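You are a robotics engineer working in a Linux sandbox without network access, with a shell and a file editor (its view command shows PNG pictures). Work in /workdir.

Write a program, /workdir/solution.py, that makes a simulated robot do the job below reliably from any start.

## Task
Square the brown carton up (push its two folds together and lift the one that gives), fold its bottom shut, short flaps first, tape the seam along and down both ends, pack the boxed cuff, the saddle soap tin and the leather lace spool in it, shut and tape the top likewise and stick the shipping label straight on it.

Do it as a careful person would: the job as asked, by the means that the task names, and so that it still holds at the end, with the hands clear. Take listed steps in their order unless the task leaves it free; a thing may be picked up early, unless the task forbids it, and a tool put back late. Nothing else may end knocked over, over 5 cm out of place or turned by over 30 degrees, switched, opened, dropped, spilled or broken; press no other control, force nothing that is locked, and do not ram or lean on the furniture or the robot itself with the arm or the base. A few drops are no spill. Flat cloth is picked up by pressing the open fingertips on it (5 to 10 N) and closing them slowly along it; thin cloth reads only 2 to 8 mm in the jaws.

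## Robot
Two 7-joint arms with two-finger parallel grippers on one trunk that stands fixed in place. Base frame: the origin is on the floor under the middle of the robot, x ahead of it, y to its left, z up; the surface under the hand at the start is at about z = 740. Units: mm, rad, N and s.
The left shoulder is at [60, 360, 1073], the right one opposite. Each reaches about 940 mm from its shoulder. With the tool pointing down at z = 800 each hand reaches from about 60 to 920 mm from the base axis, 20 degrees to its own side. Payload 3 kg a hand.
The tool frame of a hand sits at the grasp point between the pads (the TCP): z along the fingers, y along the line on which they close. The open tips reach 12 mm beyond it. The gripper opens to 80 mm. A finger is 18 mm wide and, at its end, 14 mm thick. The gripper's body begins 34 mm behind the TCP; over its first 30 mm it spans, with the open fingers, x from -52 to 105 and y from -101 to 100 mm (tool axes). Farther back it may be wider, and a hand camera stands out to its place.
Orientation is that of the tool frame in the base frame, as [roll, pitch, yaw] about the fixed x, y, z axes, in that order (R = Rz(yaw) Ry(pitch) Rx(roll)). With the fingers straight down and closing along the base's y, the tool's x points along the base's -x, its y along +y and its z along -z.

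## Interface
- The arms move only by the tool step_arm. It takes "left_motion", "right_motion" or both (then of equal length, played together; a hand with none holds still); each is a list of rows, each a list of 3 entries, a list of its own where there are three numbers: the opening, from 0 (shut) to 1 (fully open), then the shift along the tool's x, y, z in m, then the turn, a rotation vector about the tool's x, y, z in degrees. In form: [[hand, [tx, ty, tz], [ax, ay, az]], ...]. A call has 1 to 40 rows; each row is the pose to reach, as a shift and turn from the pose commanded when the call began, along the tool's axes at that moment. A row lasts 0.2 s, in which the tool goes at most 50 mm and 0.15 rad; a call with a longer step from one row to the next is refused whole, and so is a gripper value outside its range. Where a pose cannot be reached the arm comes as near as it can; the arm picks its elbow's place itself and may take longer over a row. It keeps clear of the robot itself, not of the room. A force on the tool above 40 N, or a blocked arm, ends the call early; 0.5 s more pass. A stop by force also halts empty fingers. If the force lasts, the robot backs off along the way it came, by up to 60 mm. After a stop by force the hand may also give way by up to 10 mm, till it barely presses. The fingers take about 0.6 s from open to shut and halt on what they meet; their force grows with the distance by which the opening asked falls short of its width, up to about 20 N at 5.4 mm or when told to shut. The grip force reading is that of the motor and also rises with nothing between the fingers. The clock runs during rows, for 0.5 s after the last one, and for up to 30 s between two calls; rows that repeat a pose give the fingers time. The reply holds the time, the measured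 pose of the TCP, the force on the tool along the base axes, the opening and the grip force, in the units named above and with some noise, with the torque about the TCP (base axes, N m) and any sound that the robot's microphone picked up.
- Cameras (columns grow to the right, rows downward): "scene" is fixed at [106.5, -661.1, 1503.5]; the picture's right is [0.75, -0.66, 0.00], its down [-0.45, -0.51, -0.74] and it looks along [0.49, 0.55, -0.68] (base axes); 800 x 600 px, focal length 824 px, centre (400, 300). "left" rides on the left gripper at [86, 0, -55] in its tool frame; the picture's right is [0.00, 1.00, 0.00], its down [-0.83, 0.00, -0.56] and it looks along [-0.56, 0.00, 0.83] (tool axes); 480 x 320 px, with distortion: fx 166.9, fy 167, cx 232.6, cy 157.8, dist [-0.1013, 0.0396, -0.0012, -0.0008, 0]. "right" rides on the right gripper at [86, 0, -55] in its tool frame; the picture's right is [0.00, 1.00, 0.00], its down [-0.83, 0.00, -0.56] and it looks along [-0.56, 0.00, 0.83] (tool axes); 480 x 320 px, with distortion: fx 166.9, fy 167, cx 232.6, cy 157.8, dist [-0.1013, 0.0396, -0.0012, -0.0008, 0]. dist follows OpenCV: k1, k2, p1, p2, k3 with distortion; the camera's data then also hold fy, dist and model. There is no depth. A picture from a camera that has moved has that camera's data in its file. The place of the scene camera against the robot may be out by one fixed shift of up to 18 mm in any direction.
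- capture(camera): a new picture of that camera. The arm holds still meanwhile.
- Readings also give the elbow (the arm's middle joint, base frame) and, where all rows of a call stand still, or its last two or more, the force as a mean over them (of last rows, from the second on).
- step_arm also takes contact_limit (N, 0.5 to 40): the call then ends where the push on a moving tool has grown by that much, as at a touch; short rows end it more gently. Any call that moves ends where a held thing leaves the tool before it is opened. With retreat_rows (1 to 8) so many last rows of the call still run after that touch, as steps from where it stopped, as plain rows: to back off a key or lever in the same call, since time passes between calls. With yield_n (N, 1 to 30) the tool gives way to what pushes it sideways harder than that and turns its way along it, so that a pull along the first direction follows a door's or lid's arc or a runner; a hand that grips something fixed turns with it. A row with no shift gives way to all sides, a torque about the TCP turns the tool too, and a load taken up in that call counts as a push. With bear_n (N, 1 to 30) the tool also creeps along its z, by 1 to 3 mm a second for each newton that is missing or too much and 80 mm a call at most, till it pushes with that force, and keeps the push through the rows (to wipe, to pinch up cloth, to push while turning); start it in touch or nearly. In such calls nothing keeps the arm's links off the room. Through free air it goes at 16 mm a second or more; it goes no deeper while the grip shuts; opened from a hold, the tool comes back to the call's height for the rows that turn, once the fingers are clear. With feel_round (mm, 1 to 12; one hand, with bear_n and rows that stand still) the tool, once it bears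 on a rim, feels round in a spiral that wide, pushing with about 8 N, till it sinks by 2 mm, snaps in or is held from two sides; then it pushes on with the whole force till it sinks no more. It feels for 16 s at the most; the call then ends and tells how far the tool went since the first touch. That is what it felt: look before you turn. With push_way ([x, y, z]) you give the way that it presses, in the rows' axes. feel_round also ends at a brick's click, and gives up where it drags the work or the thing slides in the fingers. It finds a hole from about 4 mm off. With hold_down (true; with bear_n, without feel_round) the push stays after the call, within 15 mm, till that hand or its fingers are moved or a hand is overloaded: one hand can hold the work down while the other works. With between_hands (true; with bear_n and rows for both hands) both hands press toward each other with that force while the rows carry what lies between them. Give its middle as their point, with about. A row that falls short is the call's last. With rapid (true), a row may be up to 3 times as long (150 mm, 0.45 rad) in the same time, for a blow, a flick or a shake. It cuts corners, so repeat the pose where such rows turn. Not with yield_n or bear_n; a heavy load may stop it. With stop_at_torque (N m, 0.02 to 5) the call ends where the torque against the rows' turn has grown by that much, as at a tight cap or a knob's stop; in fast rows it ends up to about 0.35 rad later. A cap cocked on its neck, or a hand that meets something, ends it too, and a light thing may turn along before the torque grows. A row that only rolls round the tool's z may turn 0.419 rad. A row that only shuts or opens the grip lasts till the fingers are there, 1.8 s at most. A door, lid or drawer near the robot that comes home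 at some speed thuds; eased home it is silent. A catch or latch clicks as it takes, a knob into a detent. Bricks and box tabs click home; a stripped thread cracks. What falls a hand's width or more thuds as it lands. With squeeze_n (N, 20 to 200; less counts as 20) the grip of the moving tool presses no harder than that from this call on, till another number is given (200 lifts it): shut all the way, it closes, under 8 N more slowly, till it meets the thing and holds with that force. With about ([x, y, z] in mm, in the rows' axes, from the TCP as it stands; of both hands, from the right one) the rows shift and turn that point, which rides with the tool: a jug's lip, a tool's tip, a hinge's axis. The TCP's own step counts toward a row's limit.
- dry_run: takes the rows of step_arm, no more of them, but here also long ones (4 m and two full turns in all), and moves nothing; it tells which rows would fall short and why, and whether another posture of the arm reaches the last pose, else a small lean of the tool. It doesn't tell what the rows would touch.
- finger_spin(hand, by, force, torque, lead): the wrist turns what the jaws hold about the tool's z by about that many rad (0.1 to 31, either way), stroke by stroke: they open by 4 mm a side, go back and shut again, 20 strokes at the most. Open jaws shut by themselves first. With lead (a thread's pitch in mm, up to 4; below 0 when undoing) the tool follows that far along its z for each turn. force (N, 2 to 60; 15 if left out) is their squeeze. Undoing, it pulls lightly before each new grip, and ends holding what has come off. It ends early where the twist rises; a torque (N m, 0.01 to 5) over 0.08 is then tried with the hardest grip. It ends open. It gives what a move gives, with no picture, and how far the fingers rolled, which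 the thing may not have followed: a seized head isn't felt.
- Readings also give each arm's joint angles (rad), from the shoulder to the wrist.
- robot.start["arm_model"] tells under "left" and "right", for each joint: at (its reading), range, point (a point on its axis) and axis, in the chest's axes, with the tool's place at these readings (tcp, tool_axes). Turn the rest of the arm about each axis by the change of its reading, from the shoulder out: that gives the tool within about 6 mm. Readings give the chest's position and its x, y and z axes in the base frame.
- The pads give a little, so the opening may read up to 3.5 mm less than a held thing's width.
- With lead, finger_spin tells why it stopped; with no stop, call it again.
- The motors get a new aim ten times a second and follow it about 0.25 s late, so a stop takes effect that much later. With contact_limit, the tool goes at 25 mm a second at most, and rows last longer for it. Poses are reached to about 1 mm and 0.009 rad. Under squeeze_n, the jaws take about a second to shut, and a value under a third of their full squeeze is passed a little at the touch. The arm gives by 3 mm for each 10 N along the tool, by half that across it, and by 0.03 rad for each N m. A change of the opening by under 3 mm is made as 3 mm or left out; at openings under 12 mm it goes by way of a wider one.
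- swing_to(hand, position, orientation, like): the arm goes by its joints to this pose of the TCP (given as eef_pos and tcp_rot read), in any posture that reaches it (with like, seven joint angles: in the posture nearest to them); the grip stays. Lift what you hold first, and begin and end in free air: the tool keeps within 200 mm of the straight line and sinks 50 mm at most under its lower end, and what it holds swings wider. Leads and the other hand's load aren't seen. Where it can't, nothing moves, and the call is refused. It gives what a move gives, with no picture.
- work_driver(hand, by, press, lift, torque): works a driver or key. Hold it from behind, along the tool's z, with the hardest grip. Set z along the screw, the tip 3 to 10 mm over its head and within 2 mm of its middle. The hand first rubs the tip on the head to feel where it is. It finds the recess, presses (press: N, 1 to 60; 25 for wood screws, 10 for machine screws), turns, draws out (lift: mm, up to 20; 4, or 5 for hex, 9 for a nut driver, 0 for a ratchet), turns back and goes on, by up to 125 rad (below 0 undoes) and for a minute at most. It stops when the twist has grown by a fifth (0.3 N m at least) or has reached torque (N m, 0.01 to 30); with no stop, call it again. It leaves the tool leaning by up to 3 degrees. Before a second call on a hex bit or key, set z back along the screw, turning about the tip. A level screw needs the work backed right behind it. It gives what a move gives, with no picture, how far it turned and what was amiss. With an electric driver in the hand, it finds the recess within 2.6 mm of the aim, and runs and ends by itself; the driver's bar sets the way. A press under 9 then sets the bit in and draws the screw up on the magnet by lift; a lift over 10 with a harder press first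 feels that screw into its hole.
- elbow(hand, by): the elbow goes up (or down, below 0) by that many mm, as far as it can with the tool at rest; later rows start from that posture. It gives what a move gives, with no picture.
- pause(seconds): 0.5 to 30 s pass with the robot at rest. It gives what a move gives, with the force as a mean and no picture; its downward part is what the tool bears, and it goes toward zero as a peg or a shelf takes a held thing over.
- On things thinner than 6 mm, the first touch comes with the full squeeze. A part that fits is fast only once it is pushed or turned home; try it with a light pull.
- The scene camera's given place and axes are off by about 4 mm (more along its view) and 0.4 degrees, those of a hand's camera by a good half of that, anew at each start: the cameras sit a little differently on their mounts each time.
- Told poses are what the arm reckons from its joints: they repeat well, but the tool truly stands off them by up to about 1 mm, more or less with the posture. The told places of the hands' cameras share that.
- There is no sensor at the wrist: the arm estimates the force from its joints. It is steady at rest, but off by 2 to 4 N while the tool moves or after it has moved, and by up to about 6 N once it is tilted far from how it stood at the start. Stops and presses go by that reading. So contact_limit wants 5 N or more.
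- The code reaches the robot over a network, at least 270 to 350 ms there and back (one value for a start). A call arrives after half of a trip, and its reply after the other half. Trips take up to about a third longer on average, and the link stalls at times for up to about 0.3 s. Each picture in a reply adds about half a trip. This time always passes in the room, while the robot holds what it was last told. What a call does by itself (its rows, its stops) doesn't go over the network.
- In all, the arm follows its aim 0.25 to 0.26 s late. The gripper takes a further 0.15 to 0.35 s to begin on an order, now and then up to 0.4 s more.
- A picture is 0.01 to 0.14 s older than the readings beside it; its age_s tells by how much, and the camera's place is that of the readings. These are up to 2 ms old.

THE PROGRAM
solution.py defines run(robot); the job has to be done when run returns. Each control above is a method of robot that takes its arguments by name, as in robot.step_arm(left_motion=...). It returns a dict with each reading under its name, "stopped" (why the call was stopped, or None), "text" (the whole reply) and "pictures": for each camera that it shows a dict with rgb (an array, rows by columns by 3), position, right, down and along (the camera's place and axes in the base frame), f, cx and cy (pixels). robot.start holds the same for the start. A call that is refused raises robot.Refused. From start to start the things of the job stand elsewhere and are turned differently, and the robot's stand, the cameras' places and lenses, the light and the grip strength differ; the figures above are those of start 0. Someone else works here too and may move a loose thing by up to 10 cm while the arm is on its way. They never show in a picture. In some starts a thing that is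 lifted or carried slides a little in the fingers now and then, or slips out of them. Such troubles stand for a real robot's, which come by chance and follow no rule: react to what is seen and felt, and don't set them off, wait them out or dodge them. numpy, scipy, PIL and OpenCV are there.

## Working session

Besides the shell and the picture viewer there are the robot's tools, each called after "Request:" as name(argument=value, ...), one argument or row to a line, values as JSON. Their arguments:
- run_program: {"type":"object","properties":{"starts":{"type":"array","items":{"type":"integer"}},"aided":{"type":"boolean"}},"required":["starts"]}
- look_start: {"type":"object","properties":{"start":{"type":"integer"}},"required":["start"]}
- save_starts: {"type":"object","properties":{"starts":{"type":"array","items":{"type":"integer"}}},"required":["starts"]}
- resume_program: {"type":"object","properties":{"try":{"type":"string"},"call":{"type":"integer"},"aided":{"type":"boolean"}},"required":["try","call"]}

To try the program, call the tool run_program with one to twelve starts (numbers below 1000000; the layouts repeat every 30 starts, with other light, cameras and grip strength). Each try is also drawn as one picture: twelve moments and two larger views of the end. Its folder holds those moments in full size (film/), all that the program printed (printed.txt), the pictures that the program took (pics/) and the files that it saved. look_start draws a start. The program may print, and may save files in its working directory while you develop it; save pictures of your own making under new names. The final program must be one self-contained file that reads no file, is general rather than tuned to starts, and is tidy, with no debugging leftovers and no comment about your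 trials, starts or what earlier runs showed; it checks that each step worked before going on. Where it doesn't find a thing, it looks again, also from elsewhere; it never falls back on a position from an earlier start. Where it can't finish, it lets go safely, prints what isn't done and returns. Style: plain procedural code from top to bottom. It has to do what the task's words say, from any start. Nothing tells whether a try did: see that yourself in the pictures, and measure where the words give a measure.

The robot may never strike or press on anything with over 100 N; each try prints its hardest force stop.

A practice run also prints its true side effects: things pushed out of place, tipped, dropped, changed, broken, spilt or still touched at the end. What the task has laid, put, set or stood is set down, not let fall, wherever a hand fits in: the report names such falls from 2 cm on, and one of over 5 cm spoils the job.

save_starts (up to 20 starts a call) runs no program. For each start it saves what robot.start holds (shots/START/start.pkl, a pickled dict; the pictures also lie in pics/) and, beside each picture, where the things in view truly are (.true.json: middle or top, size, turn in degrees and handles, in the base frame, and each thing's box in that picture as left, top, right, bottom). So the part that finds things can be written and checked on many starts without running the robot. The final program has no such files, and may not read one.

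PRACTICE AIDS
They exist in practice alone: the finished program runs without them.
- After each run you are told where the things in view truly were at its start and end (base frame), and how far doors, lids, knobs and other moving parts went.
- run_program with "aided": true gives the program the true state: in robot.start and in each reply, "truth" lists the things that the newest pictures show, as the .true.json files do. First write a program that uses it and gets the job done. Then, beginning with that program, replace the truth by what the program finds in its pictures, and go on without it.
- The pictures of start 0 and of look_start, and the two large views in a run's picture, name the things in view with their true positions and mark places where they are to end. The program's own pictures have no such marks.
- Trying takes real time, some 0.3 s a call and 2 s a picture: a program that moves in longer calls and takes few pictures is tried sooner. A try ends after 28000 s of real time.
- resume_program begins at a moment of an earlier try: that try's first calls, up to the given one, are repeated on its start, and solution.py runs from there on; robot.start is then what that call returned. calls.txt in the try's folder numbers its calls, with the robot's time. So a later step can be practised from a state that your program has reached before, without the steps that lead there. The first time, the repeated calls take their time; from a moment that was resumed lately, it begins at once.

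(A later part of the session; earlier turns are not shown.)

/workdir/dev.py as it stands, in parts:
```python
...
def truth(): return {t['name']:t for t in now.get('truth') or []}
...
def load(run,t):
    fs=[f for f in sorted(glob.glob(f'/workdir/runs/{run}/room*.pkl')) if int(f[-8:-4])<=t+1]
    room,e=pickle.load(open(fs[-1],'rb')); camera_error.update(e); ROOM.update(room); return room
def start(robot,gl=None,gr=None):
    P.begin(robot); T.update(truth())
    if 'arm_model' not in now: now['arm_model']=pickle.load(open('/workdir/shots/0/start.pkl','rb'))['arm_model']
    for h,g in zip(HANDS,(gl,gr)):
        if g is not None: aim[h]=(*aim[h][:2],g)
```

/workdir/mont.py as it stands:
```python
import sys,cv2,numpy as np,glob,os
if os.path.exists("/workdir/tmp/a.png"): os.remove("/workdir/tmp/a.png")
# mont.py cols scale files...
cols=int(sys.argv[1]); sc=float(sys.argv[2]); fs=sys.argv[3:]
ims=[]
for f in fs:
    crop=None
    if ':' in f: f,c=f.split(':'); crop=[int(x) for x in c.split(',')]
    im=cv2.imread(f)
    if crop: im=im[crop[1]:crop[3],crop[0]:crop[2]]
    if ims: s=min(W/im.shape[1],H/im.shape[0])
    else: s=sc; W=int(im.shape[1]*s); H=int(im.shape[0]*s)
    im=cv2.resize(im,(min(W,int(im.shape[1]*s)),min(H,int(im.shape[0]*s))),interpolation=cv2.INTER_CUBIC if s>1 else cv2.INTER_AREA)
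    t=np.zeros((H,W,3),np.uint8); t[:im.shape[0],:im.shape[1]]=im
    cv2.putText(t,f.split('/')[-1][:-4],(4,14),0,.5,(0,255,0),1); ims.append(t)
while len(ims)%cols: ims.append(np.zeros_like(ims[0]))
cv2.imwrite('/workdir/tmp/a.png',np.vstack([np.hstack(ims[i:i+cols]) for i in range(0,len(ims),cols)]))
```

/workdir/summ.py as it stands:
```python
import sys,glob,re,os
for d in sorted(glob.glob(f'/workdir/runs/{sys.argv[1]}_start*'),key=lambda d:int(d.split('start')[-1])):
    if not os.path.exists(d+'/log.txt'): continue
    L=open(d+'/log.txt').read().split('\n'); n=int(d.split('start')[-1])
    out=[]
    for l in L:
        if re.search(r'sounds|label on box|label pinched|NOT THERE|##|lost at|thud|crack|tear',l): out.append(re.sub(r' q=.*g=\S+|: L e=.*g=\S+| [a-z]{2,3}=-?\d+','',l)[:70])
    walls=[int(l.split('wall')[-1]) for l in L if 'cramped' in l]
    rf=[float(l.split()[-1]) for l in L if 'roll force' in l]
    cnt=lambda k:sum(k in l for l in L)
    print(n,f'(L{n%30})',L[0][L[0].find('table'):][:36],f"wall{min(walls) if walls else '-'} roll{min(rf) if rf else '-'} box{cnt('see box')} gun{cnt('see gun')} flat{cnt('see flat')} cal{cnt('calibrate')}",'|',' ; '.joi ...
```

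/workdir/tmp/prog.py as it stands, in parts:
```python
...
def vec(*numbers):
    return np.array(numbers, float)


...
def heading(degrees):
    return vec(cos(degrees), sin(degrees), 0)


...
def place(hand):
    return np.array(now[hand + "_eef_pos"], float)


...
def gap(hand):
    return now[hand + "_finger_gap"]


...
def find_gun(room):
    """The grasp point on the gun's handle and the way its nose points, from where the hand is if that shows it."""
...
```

Request:
run_program(
  starts=[218,219,220,221,222,223],
  aided=true,
)

```text
start 218: the program ran to its end; ended at 1635 s after 698 calls; force stops 0; side effects: none; picture: runs/101_start218/film.png
truly, at the start (base frame, mm): boxed cuff middle [341.0, 300.0, 758.0], turned -2.0 degrees; brown carton inside top [407.0, -39.0, 818.0], turned -62.0 degrees; saddle soap tin middle [650.0, 80.0, 753.0], turned -26.0 degrees; leather lace spool middle [461.0, 230.0, 758.0], turned 23.0 degrees; shipping label middle [572.0, -375.0, 815.0], turned -64.0 degrees; brown carton back wall middle [518.0, -150.0, 751.0], turned to 178.0 degrees (shut 90.0, open 0.0); brown carton back bottom flap middle [440.0, -192.0, 751.0], turned to 0.0 degrees (shut 90.0, open 0.0); label feeder middle [595.0, -364.0, 777.0], turned -64.0 degrees; brown carton back top flap middle [596.0, -108.0, 751.0], turned to 0.0 degrees (shut 90.0, open 0.0); card bundle middle [790.0, 375.0, 761.0], turned -90.0 degrees; brown carton front bottom flap middle [368.0, -60.0, 742.0], turned to 0.0 degrees (shut 90.0, open 0.0); red tape gun middle [379.0, -452.0, 769.0], turned 92.0 degrees; brown carton left wall middle [432.0, 8.0, 748.0], turned to 2.0 degrees (shut 90.0, open 0.0); brown carton left bottom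 flap middle [357.0, -32.0, 748.0], turned to 0.0 degrees (shut 90.0, open 0.0); brown carton left top flap middle [507.0, 49.0, 748.0], turned to 0.0 degrees (shut 90.0, open 0.0); brown carton front top flap middle [525.0, 24.0, 742.0], turned to 0.0 degrees (shut 90.0, open 0.0)
truly, at the end (base frame, mm): brown carton middle [497.0, -6.0, 792.0], turned 180.0 degrees; shipping label middle [496.0, 35.0, 845.0], turned -90.0 degrees; red tape gun middle [377.0, -452.0, 769.0], turned 91.0 degrees; label feeder middle [595.0, -364.0, 777.0], turned -64.0 degrees; brown carton back top flap middle [491.0, 110.0, 843.0], turned to 90.2 degrees (shut 90.0, open 0.0); brown carton back wall middle [491.0, 148.0, 792.0], turned to 92.5 degrees (shut 90.0, open 0.0); brown carton right top flap middle [425.0, 73.0, 838.0], turned to 91.5 degrees (shut 90.0, open 0.0); brown carton right wall middle [387.0, 72.0, 792.0], turned to 87.5 degrees (shut 90.0, open 0.0); brown carton left top flap middle [563.0, 69.0, 837.0], turned to 92.7 degrees (shut 90.0, open 0.0); brown carton front top flap middle [497.0, 33.0, 843.0], turned to 90.3 degrees (shut 90.0, open 0.0)
truly, parts that move: brown carton back wall turns from 90 (shut) to 0 (open) degrees: 178 at the start, 45 to 178 on the way, 92.5 at the end; brown carton back bottom flap turns from 90 (shut) to 0 (open) degrees: 0 at the start, -0.2 to 90.4 on the way, 90 at the end; brown carton back top flap turns from 90 (shut) to 0 (open) degrees: 0 at the start, -67.1 to 90.4 on the way, 90.2 at the end; brown carton front bottom flap turns from 90 (shut) to 0 (open) degrees: 0 at the start, 0 to 90.4 on the way, 90 at the end; brown carton left wall turns from 90 (shut) to 0 (open) degrees: 2 at the start, 2 to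 135 on the way, 87.5 at the end; brown carton left bottom flap turns from 90 (shut) to 0 (open) degrees: 0 at the start, 0 to 153.3 on the way, 89.9 at the end; brown carton left top flap turns from 90 (shut) to 0 (open) degrees: 0 at the start, -1.9 to 152.8 on the way, 92.7 at the end; brown carton front top flap turns from 90 (shut) to 0 (open) degrees: 0 at the start, -67.5 to 90.4 on the way, 90.3 at the end
[1205] !! ['rise:250', 'find_box:684'] None ['d as far as the arm can: row 4 (row 4: the arm is stretched; short by 23.0 mm and 0.0 rad)']
The carton is packed, taped and labelled.

start 219: the program ran to its end; ended at 1438 s after 629 calls; force stops 0; side effects: none; picture: runs/101_start219/film.png
truly, at the start (base frame, mm): brown carton middle [410.0, 139.0, 742.0], turned -87.0 degrees; boxed cuff middle [351.0, 421.0, 758.0], turned 177.0 degrees; brown carton inside top [366.0, 137.0, 818.0], turned -87.0 degrees; saddle soap tin middle [606.0, 291.0, 753.0], turned 74.0 degrees; leather lace spool middle [384.0, 312.0, 758.0], turned 78.0 degrees; shipping label middle [545.0, -349.0, 815.0], turned -94.0 degrees; brown carton back wall middle [417.0, -11.0, 751.0], turned to 178.0 degrees (shut 90.0, open 0.0); brown carton back bottom flap middle [329.0, -15.0, 751.0], turned to 0.0 degrees (shut 90.0, open 0.0); brown carton back top flap middle [506.0, -7.0, 751.0], turned to 0.0 degrees (shut 90.0, open 0.0); card bundle middle [790.0, 425.0, 761.0], turned -90.0 degrees; brown carton left top flap middle [494.0, 173.0, 748.0], turned to 0.0 degrees (shut 90.0, open 0.0); brown carton front bottom flap middle [322.0, 135.0, 742.0], turned to 0.0 degrees (shut 90.0, open 0.0); red tape gun middle [387.0, -314.0, 769.0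], turned 83.0 degrees; brown carton left wall middle [409.0, 169.0, 748.0], turned to 2.0 degrees (shut 90.0, open 0.0); brown carton front top flap middle [499.0, 143.0, 742.0], turned to 0.0 degrees (shut 90.0, open 0.0); carton leaflet middle [712.0, 1.0, 873.0], turned -88.0 degrees
truly, at the end (base frame, mm): brown carton middle [436.0, -6.0, 792.0], turned 180.0 degrees; shipping label middle [434.0, 39.0, 845.0], turned -89.0 degrees; red tape gun middle [386.0, -309.0, 769.0], turned 83.0 degrees; label feeder middle [570.0, -351.0, 777.0], turned -95.0 degrees; brown carton back top flap middle [431.0, 109.0, 843.0], turned to 90.2 degrees (shut 90.0, open 0.0); brown carton back wall middle [431.0, 147.0, 792.0], turned to 92.5 degrees (shut 90.0, open 0.0); brown carton right top flap middle [365.0, 72.0, 836.0], turned to 95.0 degrees (shut 90.0, open 0.0); brown carton left top flap middle [502.0, 69.0, 839.0], turned to 90.0 degrees (shut 90.0, open 0.0); brown carton front top flap middle [437.0, 32.0, 843.0], turned to 90.3 degrees (shut 90.0, open 0.0); brown carton right wall middle [327.0, 71.0, 792.0], turned to 87.5 degrees (shut 90.0, open 0.0)
truly, parts that move: brown carton back wall turns from 90 (shut) to 0 (open) degrees: 178 at the start, 45 to 178 on the way, 92.5 at the end; brown carton back bottom flap turns from 90 (shut) to 0 (open) degrees: 0 at the start, 0 to 90.3 on the way, 90 at the end; brown carton back top flap turns from 90 (shut) to 0 (open) degrees: 0 at the start, -67.5 to 90.4 on the way, 90.2 at the end; brown carton left top flap turns from 90 (shut) to 0 (open) degrees: 0 at the start, 0 to 149.1 on the way, 90 at the end; brown carton front bottom flap turns from 90 (shut) to 0 (open) degrees: 0 at the start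, 0 to 90.4 on the way, 90 at the end; brown carton left wall turns from 90 (shut) to 0 (open) degrees: 2 at the start, 2 to 135 on the way, 87.5 at the end; brown carton front top flap turns from 90 (shut) to 0 (open) degrees: 0 at the start, -66 to 90.4 on the way, 90.3 at the end; brown carton left bottom flap turns from 90 (shut) to 0 (open) degrees: 0 at the start, 0 to 153.4 on the way, 90 at the end
The carton is packed, taped and labelled.

start 220: the program ran to its end; ended at 520 s after 259 calls; force stops 0; side effects: none; picture: runs/101_start220/film.png
truly, at the start (base frame, mm): brown carton middle [528.0, -76.0, 742.0], turned -108.0 degrees; boxed cuff middle [355.0, 135.0, 758.0], turned 90.0 degrees; brown carton inside top [486.0, -62.0, 818.0], turned -108.0 degrees; saddle soap tin middle [514.0, 161.0, 753.0], turned -1.0 degrees; leather lace spool middle [530.0, 363.0, 758.0], turned -140.0 degrees; shipping label middle [606.0, -406.0, 815.0], turned -94.0 degrees; brown carton back top flap middle [565.0, -247.0, 751.0], turned to 0.0 degrees (shut 90.0, open 0.0); carton leaflet middle [814.0, -89.0, 873.0], turned -89.0 degrees; brown carton right top flap middle [551.0, -274.0, 744.0], turned to -0.0 degrees (shut 90.0, open 0.0); label feeder middle [632.0, -408.0, 777.0], turned -94.0 degrees; brown carton front top flap middle [612.0, -104.0, 742.0], turned to 0.0 degrees (shut 90.0, open 0.0); brown carton back wall middle [480.0, -219.0, 751.0], turned to 178.0 degrees (shut 90.0, open 0.0); brown carton left top flap middle [618.0, -75.0, 748.0], turned to 0.0 degrees (shut 90.0, open 0.0); brown carton right wall middle [471.0, -247.0, 744.0], turned to 2.0 degrees (shut 90.0, open 0.0); brown carton left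 wall middle [537.0, -48.0, 748.0], turned to 2.0 degrees (shut 90.0, open 0.0); card bundle middle [790.0, 325.0, 761.0], turned -90.0 degrees
truly, at the end (base frame, mm): brown carton middle [484.0, -7.0, 866.0], turned 0.0 degrees; boxed cuff middle [349.0, 454.0, 758.0], turned 180.0 degrees; saddle soap tin middle [468.0, 455.0, 753.0], turned -3.0 degrees; leather lace spool middle [590.0, 454.0, 758.0], turned -141.0 degrees; shipping label middle [606.0, -406.0, 815.0], turned -94.0 degrees; brown carton back bottom flap middle [490.0, 118.0, 943.0], turned to 47.3 degrees (shut 90.0, open 0.0); brown carton right bottom flap middle [555.0, 72.0, 912.0], turned to 92.3 degrees (shut 90.0, open 0.0); brown carton front bottom flap middle [484.0, 21.0, 943.0], turned to 46.6 degrees (shut 90.0, open 0.0); brown carton back wall middle [490.0, 147.0, 866.0], turned to 92.6 degrees (shut 90.0, open 0.0); brown carton left bottom flap middle [418.0, 68.0, 911.0], turned to 93.0 degrees (shut 90.0, open 0.0); brown carton right wall middle [594.0, 70.0, 866.0], turned to 87.4 degrees (shut 90.0, open 0.0); brown carton left wall middle [380.0, 69.0, 866.0], turned to 87.4 degrees (shut 90.0, open 0.0); brown carton back top flap middle [490.0, 146.0, 778.0], turned to 0.6 degrees (shut 90.0, open 0.0); brown carton right top flap middle [594.0, 70.0, 782.0], turned to 0.0 degrees (shut 90.0, open 0.0); brown carton left top flap middle [380.0, 69.0, 782.0], turned to 0.0 degrees (shut 90.0, open 0.0); brown carton front top flap middle [484.0, -7.0, 778.0], turned to 0.7 degrees (shut 90.0, open 0.0)
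truly, parts that move: brown carton back top flap turns from 90 (shut) to 0 (open) degrees: 0 at the start, 0 to 1 on the way, 0.6 at the end; brown carton right top flap turns from 90 (shut) to 0 (open) degrees: -0 at the start, -0 to -0 on the way, 0 at the end; brown carton front top flap turns from 90 (shut) to 0 (open) degrees: 0 at the start, 0 to 0.8 on the way, 0.7 at the end; brown carton back wall turns from 90 (shut) to 0 (open) degrees: 178 at the start, 45 to 178 on the way, 92.6 at the end; brown carton left top flap turns from 90 (shut) to 0 (open) degrees: 0 at the start, 0 to 0 on the way, 0 at the end; brown carton right wall turns from 90 (shut) to 0 (open) degrees: 2 at the start, 2 to 135 on the way, 87.4 at the end; brown carton left wall turns from 90 (shut) to 0 (open) degrees: 2 at the start, 2 to 135 on the way, 87.4 at the end; brown carton back bottom flap turns from 90 (shut) to 0 (open) degrees: 0 at the start, -0.3 to 81.8 on the way, 47.3 at the end
[503] !! ['tape_seam:1287', 'shut_and_tape:1368'] stopped in row 8 (right hand): the held thing left the tool; the commanded pose is now the []
Stopped because the tape gun is not in the hand as it should be. Not done: shut and tape its bottom; pack it; shut and tape its top; label it.

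start 221: the program ran to its end; ended at 171 s after 93 calls; force stops 0; side effects: none; picture: runs/101_start221/film.png
truly, at the start (base frame, mm): boxed cuff middle [485.0, 183.0, 758.0], turned -171.0 degrees; brown carton inside top [486.0, 26.0, 818.0], turned -162.0 degrees; saddle soap tin middle [403.0, 265.0, 753.0], turned -158.0 degrees; leather lace spool middle [463.0, 357.0, 758.0], turned -100.0 degrees; shipping label middle [510.0, -365.0, 815.0], turned -90.0 degrees; brown carton left top flap middle [554.0, -88.0, 748.0], turned to 0.0 degrees (shut 90.0, open 0.0); brown carton front top flap middle [527.0, -101.0, 742.0], turned to 0.0 degrees (shut 90.0, open 0.0); brown carton left wall middle [528.0, -8.0, 748.0], turned to 2.0 degrees (shut 90.0, open 0.0); carton leaflet middle [769.0, -15.0, 873.0], turned -90.0 degrees; brown carton left bottom flap middle [502.0, 73.0, 748.0], turned to 0.0 degrees (shut 90.0, open 0.0); brown carton back top flap middle [384.0, -147.0, 751.0], turned to 0.0 degrees (shut 90.0, open 0.0); brown carton front bottom flap middle [473.0, 68.0, 742.0], turned to 0.0 degrees (shut 90.0, open 0.0); card bundle middle [740.0, 425.0, 761.0], turned -90.0 degrees; label feeder middle [536.0, -365.0, 777.0], turned -90.0 degrees; brown carton back wall middle [357.0, -63.0, 751.0], turned to 178.0 degrees (shut 90.0, open 0.0); brown carton right top flap middle [354.0, -153.0, 744.0], turned to -0.0 degrees (shut 90.0, open 0.0)
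truly, at the end (base frame, mm): boxed cuff middle [542.0, 551.0, 758.0], turned 180.0 degrees; brown carton inside top [486.0, 26.0, 818.0], turned -162.0 degrees; saddle soap tin middle [302.0, 550.0, 753.0], turned -143.0 degrees; leather lace spool middle [424.0, 549.0, 758.0], turned -101.0 degrees; shipping label middle [510.0, -365.0, 815.0], turned -90.0 degrees; brown carton left bottom flap middle [502.0, 73.0, 748.0], turned to 0.0 degrees (shut 90.0, open 0.0); brown carton front bottom flap middle [473.0, 68.0, 742.0], turned to 0.0 degrees (shut 90.0, open 0.0); brown carton left wall middle [528.0, -8.0, 748.0], turned to 2.0 degrees (shut 90.0, open 0.0); brown carton back bottom flap middle [330.0, 22.0, 751.0], turned to 0.0 degrees (shut 90.0, open 0.0); brown carton left top flap middle [554.0, -88.0, 748.0], turned to 0.0 degrees (shut 90.0, open 0.0); brown carton back wall middle [357.0, -63.0, 751.0], turned to 178.0 degrees (shut 90.0, open 0.0); brown carton front top flap middle [527.0, -101.0, 742.0], turned to 0.0 degrees (shut 90.0, open 0.0); brown carton right bottom flap middle [302.0, 9.0, 744.0], turned to -0.0 degrees (shut 90.0, open 0.0); brown carton right wall middle [328.0, -72.0, 744.0], turned to 2.0 degrees (shut 90.0, open 0.0); carton leaflet middle [769.0, -15.0, 873.0], turned -90.0 degrees; brown carton back top flap middle [384.0, -147.0, 751.0], turned to 0.0 degrees (shut 90.0, open 0.0)
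truly, parts that move: brown carton left top flap turns from 90 (shut) to 0 (open) degrees: 0 at the start, 0 to 0 on the way, 0 at the end; brown carton front top flap turns from 90 (shut) to 0 (open) degrees: 0 at the start, 0 to 0 on the way, 0 at the end; brown carton left wall turns from 90 (shut) to 0 (open) degrees: 2 at the start, 2 to 2 on the way, 2 at the end; brown carton left bottom flap turns from 90 (shut) to 0 (open) degrees: 0 at the start, 0 to 0 on the way, 0 at the end; brown carton back top flap turns from 90 (shut) to 0 (open) degrees: 0 at the start, 0 to 0 on the way, 0 at the end; brown carton front bottom flap turns from 90 (shut) to 0 (open) degrees: 0 at the start, 0 to 0 on the way, 0 at the end; brown carton back wall turns from 90 (shut) to 0 (open) degrees: 178 at the start, 178 to 178 on the way, 178 at the end; brown carton right top flap turns from 90 (shut) to 0 (open) degrees: -0 at the start, -0 to -0 on the way, -0 at the end
[165] !! ['slide_flat:902', 'square_up:957'] None [' arm can: row 17 (row 17: the arm would meet the other arm; short by 33.0 mm and 0.14 rad)']
Stopped because the left hand could not get to [477.  45. 970.]. Not done: square the carton up; shut and tape its bottom; pack it; shut and tape its top; label it.
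[168] !! ['rise:250', 'let_go:1551'] None ['the arm can: row 1 (row 1: the arm would meet the other arm; short by 37.0 mm and 0.0 rad)']

start 222: the program ran to its end; ended at 1281 s after 582 calls; force stops 0; side effects: none; picture: runs/101_start222/film.png
truly, at the start (base frame, mm): brown carton middle [381.0, 202.0, 742.0], turned -97.0 degrees; boxed cuff middle [598.0, 256.0, 758.0], turned -72.0 degrees; brown carton inside top [337.0, 207.0, 818.0], turned -97.0 degrees; saddle soap tin middle [469.0, 357.0, 753.0], turned -92.0 degrees; leather lace spool middle [321.0, 435.0, 758.0], turned 46.0 degrees; shipping label middle [454.0, -284.0, 815.0], turned -88.0 degrees; carton leaflet middle [761.0, 79.0, 873.0], turned -89.0 degrees; brown carton left wall middle [385.0, 232.0, 748.0], turned to 2.0 degrees (shut 90.0, open 0.0); brown carton left bottom flap middle [300.0, 241.0, 748.0], turned to 0.0 degrees (shut 90.0, open 0.0); brown carton left top flap middle [469.0, 222.0, 748.0], turned to 0.0 degrees (shut 90.0, open 0.0); brown carton front bottom flap middle [293.0, 212.0, 742.0], turned to 0.0 degrees (shut 90.0, open 0.0); brown carton front top flap middle [469.0, 191.0, 742.0], turned to 0.0 degrees (shut 90.0, open 0.0); brown carton back top flap middle [452.0, 43.0, 751.0], turned to 0.0 degrees (shut 90.0, open 0.0); brown carton back wall middle [364.0, 53.0, 751.0], turned to 178.0 degrees (shut 90.0, open 0.0); label feeder middle [480.0, -283.0, 777.0], turned -88.0 degrees; brown carton back bottom flap middle [276.0, 63.0, 751.0], turned to 0.0 degrees (shut 90.0, open 0.0)
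truly, at the end (base frame, mm): brown carton middle [459.0, 83.0, 792.0], turned 179.0 degrees; boxed cuff middle [541.0, 642.0, 758.0], turned -179.0 degrees; brown carton inside top [460.0, 160.0, 748.0], turned 179.0 degrees; saddle soap tin middle [423.0, 647.0, 753.0], turned -92.0 degrees; leather lace spool middle [303.0, 646.0, 758.0], turned -53.0 degrees; shipping label middle [454.0, -284.0, 815.0], turned -88.0 degrees; label feeder middle [480.0, -283.0, 777.0], turned -88.0 degrees; red tape gun middle [316.0, -325.0, 769.0], turned 92.0 degrees; brown carton back top flap middle [456.0, 261.0, 873.0], turned to -38.9 degrees (shut 90.0, open 0.0)
truly, parts that move: brown carton left wall turns from 90 (shut) to 0 (open) degrees: 2 at the start, 2 to 135 on the way, 87.6 at the end; brown carton left bottom flap turns from 90 (shut) to 0 (open) degrees: 0 at the start, 0 to 153.8 on the way, 90.6 at the end; brown carton left top flap turns from 90 (shut) to 0 (open) degrees: 0 at the start, 0 to 0 on the way, 0 at the end; brown carton front bottom flap turns from 90 (shut) to 0 (open) degrees: 0 at the start, 0 to 90.4 on the way, 90.2 at the end; brown carton front top flap turns from 90 (shut) to 0 (open) degrees: 0 at the start, -66.8 to 1 on the way, -37.9 at the end; brown carton back top flap turns from 90 (shut) to 0 (open) degrees: 0 at the start, -68.3 to 1.9 on the way, -38.9 at the end; brown carton back wall turns from 90 (shut) to 0 (open) degrees: 178 at the start, 45 to 178 on the way, 92.4 at the end; brown carton back bottom flap turns from 90 (shut) to 0 (open) degrees: 0 at the start, -0.4 to 90.4 on the way, 90 at the end
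[90] !! ['set_aside:854', 'clear_the_bench:869'] stopped in row 8 (left hand): the held thing left the tool; the commanded pose is now the  []
[132] !! ['stand_spool_up:846', 'find_goods:607'] stopped in row 3 (left hand): the arm was blocked (hand on something outside); the command []
[972] !! ['pick_up:806', 'set_down_inside:1382'] stopped in row 4 (left hand): the held thing left the tool; the commanded pose is now the  []
[983] !! ['set_down_inside:1387', 'pack:1433'] None ['w 28 (row 28: joint 5, 6 at its end (1 is at the shoulder); short by 6.0 mm and 0.105 rad)']
[985] !! ['rise:250', 'find_box:684'] None [' row 1 (row 1: joint 5, 6 at its end (1 is at the shoulder); short by 33.0 mm and 0.0 rad)']
[1040] !! ['set_down_inside:1387', 'pack:1433'] None ['w 28 (row 28: joint 5, 6 at its end (1 is at the shoulder); short by 6.0 mm and 0.105 rad)']
[1042] !! ['set_down_inside:1396', 'pack:1433'] None ['row 1 (row 1: joint 5, 6 at its end (1 is at the shoulder); short by 6.0 mm and 0.087 rad)']
[1105] !! ['set_down_inside:1387', 'pack:1433'] None ['w 27 (row 27: joint 5, 6 at its end (1 is at the shoulder); short by 6.0 mm and 0.087 rad)']
[1107] !! ['set_down_inside:1396', 'pack:1433'] None ['row 1 (row 1: joint 5, 6 at its end (1 is at the shoulder); short by 6.0 mm and 0.087 rad)']
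[1170] !! ['set_down_inside:1387', 'pack:1433'] None ['w 27 (row 27: joint 5, 6 at its end (1 is at the shoulder); short by 6.0 mm and 0.105 rad)']
[1172] !! ['set_down_inside:1396', 'pack:1433'] None ['row 1 (row 1: joint 5, 6 at its end (1 is at the shoulder); short by 5.0 mm and 0.087 rad)']
[1237] !! ['set_down_inside:1387', 'pack:1433'] None ['w 27 (row 27: joint 5, 6 at its end (1 is at the shoulder); short by 6.0 mm and 0.105 rad)']
[1239] !! ['set_down_inside:1396', 'pack:1433'] None ['row 1 (row 1: joint 5, 6 at its end (1 is at the shoulder); short by 5.0 mm and 0.087 rad)']
Stopped because the boxed cuff could not be packed. Not done: pack it; shut and tape its top; label it.

start 223: the program ran to its end; ended at 1316 s after 568 calls; force stops 0; side effects: none; picture: runs/101_start223/film.png
truly, at the start (base frame, mm): brown carton middle [410.0, 28.0, 742.0], turned -92.0 degrees; boxed cuff middle [370.0, 320.0, 758.0], turned -160.0 degrees; brown carton inside top [365.0, 29.0, 818.0], turned -92.0 degrees; saddle soap tin middle [438.0, 214.0, 753.0], turned -69.0 degrees; leather lace spool middle [495.0, 433.0, 758.0], turned -32.0 degrees; shipping label middle [591.0, -434.0, 815.0], turned -124.0 degrees; carton leaflet middle [792.0, -54.0, 873.0], turned -101.0 degrees; brown carton back top flap middle [492.0, -126.0, 751.0], turned to 0.0 degrees (shut 90.0, open 0.0); card bundle middle [790.0, 375.0, 761.0], turned -90.0 degrees; brown carton front top flap middle [498.0, 24.0, 742.0], turned to 0.0 degrees (shut 90.0, open 0.0); brown carton back wall middle [403.0, -122.0, 751.0], turned to 178.0 degrees (shut 90.0, open 0.0); brown carton left top flap middle [496.0, 54.0, 748.0], turned to 0.0 degrees (shut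 90.0, open 0.0); label feeder middle [612.0, -448.0, 777.0], turned -124.0 degrees; brown carton left wall middle [411.0, 58.0, 748.0], turned to 2.0 degrees (shut 90.0, open 0.0); taped parcel middle [820.0, -490.0, 800.0], turned -87.0 degrees; brown carton back bottom flap middle [315.0, -119.0, 751.0], turned to 0.0 degrees (shut 90.0, open 0.0)
truly, at the end (base frame, mm): brown carton middle [495.0, -6.0, 792.0], turned 180.0 degrees; shipping label middle [493.0, 38.0, 845.0], turned -89.0 degrees; red tape gun middle [398.0, -478.0, 769.0], turned 96.0 degrees; brown carton back top flap middle [489.0, 109.0, 843.0], turned to 90.2 degrees (shut 90.0, open 0.0); label feeder middle [612.0, -448.0, 777.0], turned -124.0 degrees; brown carton back wall middle [489.0, 148.0, 792.0], turned to 92.5 degrees (shut 90.0, open 0.0); brown carton right top flap middle [423.0, 72.0, 837.0], turned to 92.5 degrees (shut 90.0, open 0.0); brown carton right wall middle [385.0, 71.0, 792.0], turned to 87.5 degrees (shut 90.0, open 0.0); brown carton left top flap middle [561.0, 69.0, 839.0], turned to 90.9 degrees (shut 90.0, open 0.0); brown carton front top flap middle [495.0, 32.0, 843.0], turned to 90.3 degrees (shut 90.0, open 0.0)
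truly, parts that move: brown carton back top flap turns from 90 (shut) to 0 (open) degrees: 0 at the start, -68.3 to 90.4 on the way, 90.2 at the end; brown carton front top flap turns from 90 (shut) to 0 (open) degrees: 0 at the start, -67.2 to 90.4 on the way, 90.3 at the end; brown carton back wall turns from 90 (shut) to 0 (open) degrees: 178 at the start, 45 to 178 on the way, 92.5 at the end; brown carton left top flap turns from 90 (shut) to 0 (open) degrees: 0 at the start, -1.3 to 150 on the way, 90.9 at the end; brown carton left wall turns from 90 (shut) to 0 (open) degrees: 2 at the start, 2 to 135 on the way, 87.5 at the end; brown carton back bottom flap turns from 90 (shut) to 0 (open) degrees: 0 at the start, 0 to 90.4 on the way, 90 at the end; brown carton left bottom flap turns from 90 (shut) to 0 (open) degrees: 0 at the start, 0 to 155.1 on the way, 90.9 at the end; brown carton front bottom flap turns from 90 (shut) to 0 (open) degrees: 0 at the start, 0 to 90.4 on the way, 90 at the end
[923] !! ['rise:250', 'find_box:684'] None ['d as far as the arm can: row 4 (row 4: the arm is stretched; short by 33.0 mm and 0.0 rad)']
The carton is packed, taped and labelled.
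```

```bash
cd /workdir && python summ.py 101
```

```text
218 (L8) table 260 566 leaflet [724. -54. 740 wall442 roll8.0 box29 gun10 flat5 cal2 | [102] see boxed cuff [382. 227.] 172.9 err [-2.3  0.2] -0.1 NOT THERE ; [688] sounds missing set() ; [1496] sounds missing set() ; [1545] label pinched roll -25 gap 0.3  ; [1610] label on box [ 5. -4.] -0.2 0.75
219 (L9) table 262 620 leaflet [607.   0. 740 wall369 roll10.5 box24 gun10 flat4 cal2 | [620] sounds missing set() ; [1301] sounds missing set() ; [1348] label pinched roll 25 gap 0.2  ; [1412] label on box [3. 3.] 0.2 0.64
220 (L10) table 266 516 leaflet [ 715. -104.   wall- roll9.5 box8 gun3 flat4 cal2 | 
221 (L11) table 216 612 leaflet [666.  -8. 740 wall- roll- box2 gun0 flat2 cal1 | 
222 (L12) table 218 710 leaflet [660.  90. 740 wall395 roll10.5 box24 gun6 flat4 cal2 | [189] see leather lace spool [296. 493.] 0.0 err [-1.   0.5] NOT THERE ; [753] sounds missing set()
223 (L13) table 266 564 leaflet [692. -56. 740 wall453 roll- box24 gun6 flat4 cal2 | [589] sounds missing set() ; [1197] sounds missing set() ; [1240] label pinched roll 15 gap 0.4  ; [1302] label on box [ 3. -1.] 0.2 0.69
```

```bash
cd /workdir; grep -v cramped runs/101_start220/log.txt | tail -8 | cut -c1-200; sed -n 1287p runs/101_start220/prog.py; awk '$2>490' runs/101_start220/calls.txt | tr '\n' ';'; ls runs/101_start220/film | tail -3; python mont.py 2 0.8 runs/101_start220/film/11_*.png $(ls runs/101_start220/v*gun_droop.png | head -1)
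```

```text
[469] box 0 [0.85 0.27]
[469] see box [488.  70.] 0.3 err [1.1 0.3] 0.1 bbf=47 btf=1 bw=93 fbf=47 lbf=93 lw=87 rbf=92 rtf=0 rw=87
[469] handy [ 392. -525.  740.] 80.50199262729878 from [ 402. -525.  740.]
[476] see gun [ 403. -523.] 68.5 err [-1.   0.8] 0.5 
[480] roll force 9.5
[486] see gun [ 389. -524.] 75.4 err [-0.7  0.5] 0.4 
[492] see gun [ 389. -524.] 75.1 err [-0.6  0.5] 0.1 
[503] !! ['tape_seam:1287', 'shut_and_tape:1368'] stopped in row 8 (right hand): the held thing left the tool; the commanded pose is now the []
    go("right", place("right") + 120 * Z, (place("right") + 270 * Z, DOWN), aside, step=25, turn=0.1)
241 490.3 s swing_to;242 491.5 s step_arm;243 491.8 s capture;244 493.3 s step_arm;245 496.3 s step_arm;246 498.9 s step_arm;247 500.3 s step_arm;248 502.6 s step_arm;249 507.3 s swing_to;250 507.6 s capture;251 509.2 s step_arm;252 509.4 s capture;253 511.0 s step_arm;254 511.3 s capture;255 512.8 s step_arm;256 513.1 s capture;257 514.7 s step_arm;258 516.9 s step_arm;259 519.7 s step_arm;09_337s.png
10_429s.png
11_520s.png
```

View /workdir/tmp/a.png

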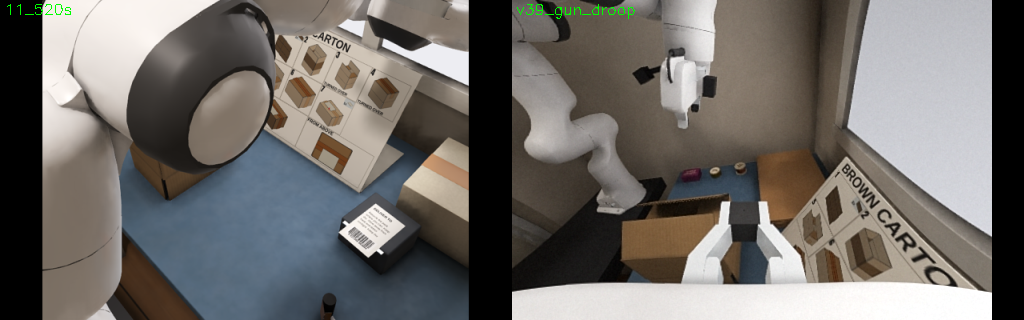

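```bash
cd /workdir && for d in runs/097_* runs/101_* runs/099*; do echo -n "${d:14} "; grep -h "droop" $d/log.txt | sed 's/\[[0-9]*\] droop//; s/true//; s/ff/f/' | tr '\n' '|'; echo; done; cat > solution.py <<'EOF'
import sys; sys.path.insert(0,'/workdir')
import dev; from dev import *
def run(robot):
    start(robot,1,0); room=load('101_start220',480)
    print(place('right'),gap('right'))
    room['gun']=(vec(389,-524,740),heading(75))
    g=find_gun(room); print(g, truth().get('red tape gun'))
EOF
```

```text
200   -0.0 x 54.4 f 40.7| -0.4|  1.9 x 54.0 f 41.0| 1.4|
209   18.2 x 51.3 f 20.3| 20.8|  -1.3 x 53.8 f 20.9| -3.0|  8.4 x 54.1 f 21.3| 6.5|  1.2 x 53.3 f 20.7| 0.7|
211   0.0 x 55.1 f 37.0| -1.2|
212   -0.1 x 54.0 f 37.3| -0.5|  0.5 x 53.4 f 36.7| -0.7|
213   18.0 x 53.3 f 21.1| 19.3|  0.4 x 55.0 f 21.2| -0.3|
215   0.6 x 55.7 f 25.3| -1.0|  -0.2 x 56.8 f 25.0| -1.3|
218   0.0 x 55.4 f 30.1| -0.3|  -0.0 x 55.9 f 30.4| -0.1|
219   0.2 x 55.9 f 37.9| -1.6|  0.1 x 55.5 f 38.2| -2.3|
220 
221 
222   18.7 x 50.9 f 20.3| 19.5|  0.4 x 53.7 f 19.8| -0.6|
223   -0.6 x 53.9 f 30.2| -1.3|  -0.1 x 54.8 f 29.7| -1.0|
213   18.8 x 51.7 f 21.6| 19.8|  0.7 x 53.2 f 21.1| 0.5|
```

Request:
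resume_program(
  try="101_start220",
  call=248,
  aided=true,
)

```text
start 220: the program ran to its end; ended at 512 s after 6 calls; force stops 0; side effects: none; picture: runs/102_start220/film.png
truly, at the start (base frame, mm): brown carton middle [528.0, -76.0, 742.0], turned -108.0 degrees; boxed cuff middle [355.0, 135.0, 758.0], turned 90.0 degrees; brown carton inside top [486.0, -62.0, 818.0], turned -108.0 degrees; saddle soap tin middle [514.0, 161.0, 753.0], turned -1.0 degrees; leather lace spool middle [530.0, 363.0, 758.0], turned -140.0 degrees; shipping label middle [606.0, -406.0, 815.0], turned -94.0 degrees; brown carton back top flap middle [565.0, -247.0, 751.0], turned to 0.0 degrees (shut 90.0, open 0.0); carton leaflet middle [814.0, -89.0, 873.0], turned -89.0 degrees; brown carton right top flap middle [551.0, -274.0, 744.0], turned to -0.0 degrees (shut 90.0, open 0.0); label feeder middle [632.0, -408.0, 777.0], turned -94.0 degrees; brown carton front top flap middle [612.0, -104.0, 742.0], turned to 0.0 degrees (shut 90.0, open 0.0); brown carton back wall middle [480.0, -219.0, 751.0], turned to 178.0 degrees (shut 90.0, open 0.0); brown carton left top flap middle [618.0, -75.0, 748.0], turned to 0.0 degrees (shut 90.0, open 0.0); brown carton right wall middle [471.0, -247.0, 744.0], turned to 2.0 degrees (shut 90.0, open 0.0); brown carton left wall middle [537.0, -48.0, 748.0], turned to 2.0 degrees (shut 90.0, open 0.0); card bundle middle [790.0, 325.0, 761.0], turned -90.0 degrees
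truly, at the end (base frame, mm): brown carton middle [484.0, -7.0, 866.0], turned 0.0 degrees; boxed cuff middle [349.0, 454.0, 758.0], turned 180.0 degrees; brown carton inside top [483.0, 70.0, 911.0], turned 0.0 degrees; saddle soap tin middle [468.0, 455.0, 753.0], turned -3.0 degrees; leather lace spool middle [590.0, 454.0, 758.0], turned -141.0 degrees; shipping label middle [606.0, -406.0, 815.0], turned -94.0 degrees; brown carton back bottom flap middle [490.0, 118.0, 943.0], turned to 47.3 degrees (shut 90.0, open 0.0); brown carton front bottom flap middle [484.0, 21.0, 943.0], turned to 46.6 degrees (shut 90.0, open 0.0); brown carton back wall middle [490.0, 147.0, 866.0], turned to 92.6 degrees (shut 90.0, open 0.0); brown carton left bottom flap middle [418.0, 68.0, 911.0], turned to 93.0 degrees (shut 90.0, open 0.0); brown carton right wall middle [594.0, 70.0, 866.0], turned to 87.4 degrees (shut 90.0, open 0.0); red tape gun middle [383.0, -580.0, 769.0], turned 88.0 degrees; brown carton left wall middle [380.0, 69.0, 866.0], turned to 87.4 degrees (shut 90.0, open 0.0); brown carton back top flap middle [490.0, 146.0, 778.0], turned to 0.6 degrees (shut 90.0, open 0.0); label feeder middle [632.0, -408.0, 777.0], turned -94.0 degrees; brown carton right top flap middle [594.0, 70.0, 782.0], turned to 0.0 degrees (shut 90.0, open 0.0)
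truly, parts that move: brown carton back top flap turns from 90 (shut) to 0 (open) degrees: 0 at the start, 0 to 1 on the way, 0.6 at the end; brown carton right top flap turns from 90 (shut) to 0 (open) degrees: -0 at the start, -0 to -0 on the way, 0 at the end; brown carton front top flap turns from 90 (shut) to 0 (open) degrees: 0 at the start, 0 to 0.8 on the way, 0.7 at the end; brown carton back wall turns from 90 (shut) to 0 (open) degrees: 178 at the start, 45 to 178 on the way, 92.6 at the end; brown carton left top flap turns from 90 (shut) to 0 (open) degrees: 0 at the start, 0 to 0 on the way, 0 at the end; brown carton right wall turns from 90 (shut) to 0 (open) degrees: 2 at the start, 2 to 135 on the way, 87.4 at the end; brown carton left wall turns from 90 (shut) to 0 (open) degrees: 2 at the start, 2 to 135 on the way, 87.4 at the end; brown carton back bottom flap turns from 90 (shut) to 0 (open) degrees: 0 at the start, -0.3 to 81.8 on the way, 47.3 at the end
[ 389.4 -524.4  944.2] 0.0
(array([ 398.61640348, -620.38810679,  740.        ]), array([0.03114138, 0.99951499, 0.        ])) {'name': 'red tape gun', 'centre': [383.0, -580.0, 769.0], 'size': [307.0, 125.0, 58.0], 'yaw': 88.0, 'tilt': 0, 'foot_top_z': [740.0, 798.0], 'handles': [[398.0, -674.0, 769.0]]}
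```

```bash
cd /workdir && grep -v cramped runs/101_start222/log.txt | awk -F'[][]' '$2>80 && $2<215' | cut -c1-170; sed -n '845,847p' runs/101_start222/prog.py; python - <<'EOF'
import json,glob
for f in sorted(glob.glob('/workdir/runs/101_start222/v*json'))[11:24]:
    T={t['name']:t for t in json.load(open(f))['truth'] or []}
    print(f[-26:],[(n[0],T[n]['centre'],T[n]['yaw'],T[n]['tilt']) for n in('leather lace spool','saddle soap tin','boxed cuff') if n in T][:2])
EOF
```

```text
[90] !! ['set_aside:854', 'clear_the_bench:869'] stopped in row 8 (left hand): the held thing left the tool; the commanded pose is now the  []
[99] fallen? [339. 547. 740.] 0.84
[132] !! ['stand_spool_up:846', 'find_goods:607'] stopped in row 3 (left hand): the arm was blocked (hand on something outside); the command []
[145] rim [470. 355. 740.] 0.08
[154] rim [342. 563. 740.] 0.01
[156] see leather lace spool [341. 563.] 0.0 err [ 0.3 -0.4] 
[182] rim [298. 492. 740.] 0.01
[189] rim [470. 355. 740.] 0.08
[189] see leather lace spool [296. 493.] 0.0 err [-1.   0.5] NOT THERE
[196] see leather lace spool [298. 492.] 0.0 err [ 1.  -0.7] 
        grip("left", 1)
    go("left", backed_off(place("left"), facing("left"), 110))

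rt222/v11_still_there.json [('l', [321.0, 435.0, 758.0], 46.0, 0), ('s', [469.0, 357.0, 753.0], -92.0, 0)]
art222/v12_find_goods.json [('l', [341.0, 549.0, 765.0], 91.0, 90), ('s', [469.0, 357.0, 753.0], -92.0, 0)]
22/v13_stand_spool_up.json [('l', [341.0, 549.0, 765.0], 91.0, 90), ('s', [469.0, 357.0, 753.0], -92.0, 0)]
art222/v14_find_goods.json [('l', [341.0, 563.0, 758.0], -53.0, 0), ('s', [469.0, 357.0, 753.0], -92.0, 0)]
start222/v15_gold_rim.json [('l', [341.0, 563.0, 758.0], -53.0, 0), ('s', [469.0, 357.0, 753.0], -92.0, 0)]
start222/v16_gold_rim.json [('l', [341.0, 563.0, 758.0], -53.0, 0), ('s', [469.0, 357.0, 753.0], -92.0, 0)]
rt222/v17_still_there.json [('l', [341.0, 563.0, 758.0], -53.0, 0), ('s', [469.0, 357.0, 753.0], -92.0, 0)]
rt222/v18_still_there.json [('l', [297.0, 493.0, 758.0], -52.0, 0), ('s', [469.0, 357.0, 753.0], -92.0, 0)]
art222/v19_find_goods.json [('l', [297.0, 493.0, 758.0], -52.0, 0), ('s', [469.0, 357.0, 753.0], -92.0, 0)]
start222/v20_gold_rim.json [('l', [297.0, 493.0, 758.0], -52.0, 0), ('s', [469.0, 357.0, 753.0], -92.0, 0)]
start222/v21_gold_rim.json [('l', [297.0, 493.0, 758.0], -52.0, 0), ('s', [469.0, 357.0, 753.0], -92.0, 0)]
rt222/v22_still_there.json [('l', [297.0, 493.0, 758.0], -52.0, 0), ('s', [469.0, 357.0, 753.0], -92.0, 0)]
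rt222/v23_still_there.json [('l', [303.0, 646.0, 758.0], -53.0, 0), ('s', [469.0, 357.0, 753.0], -92.0, 0)]
```

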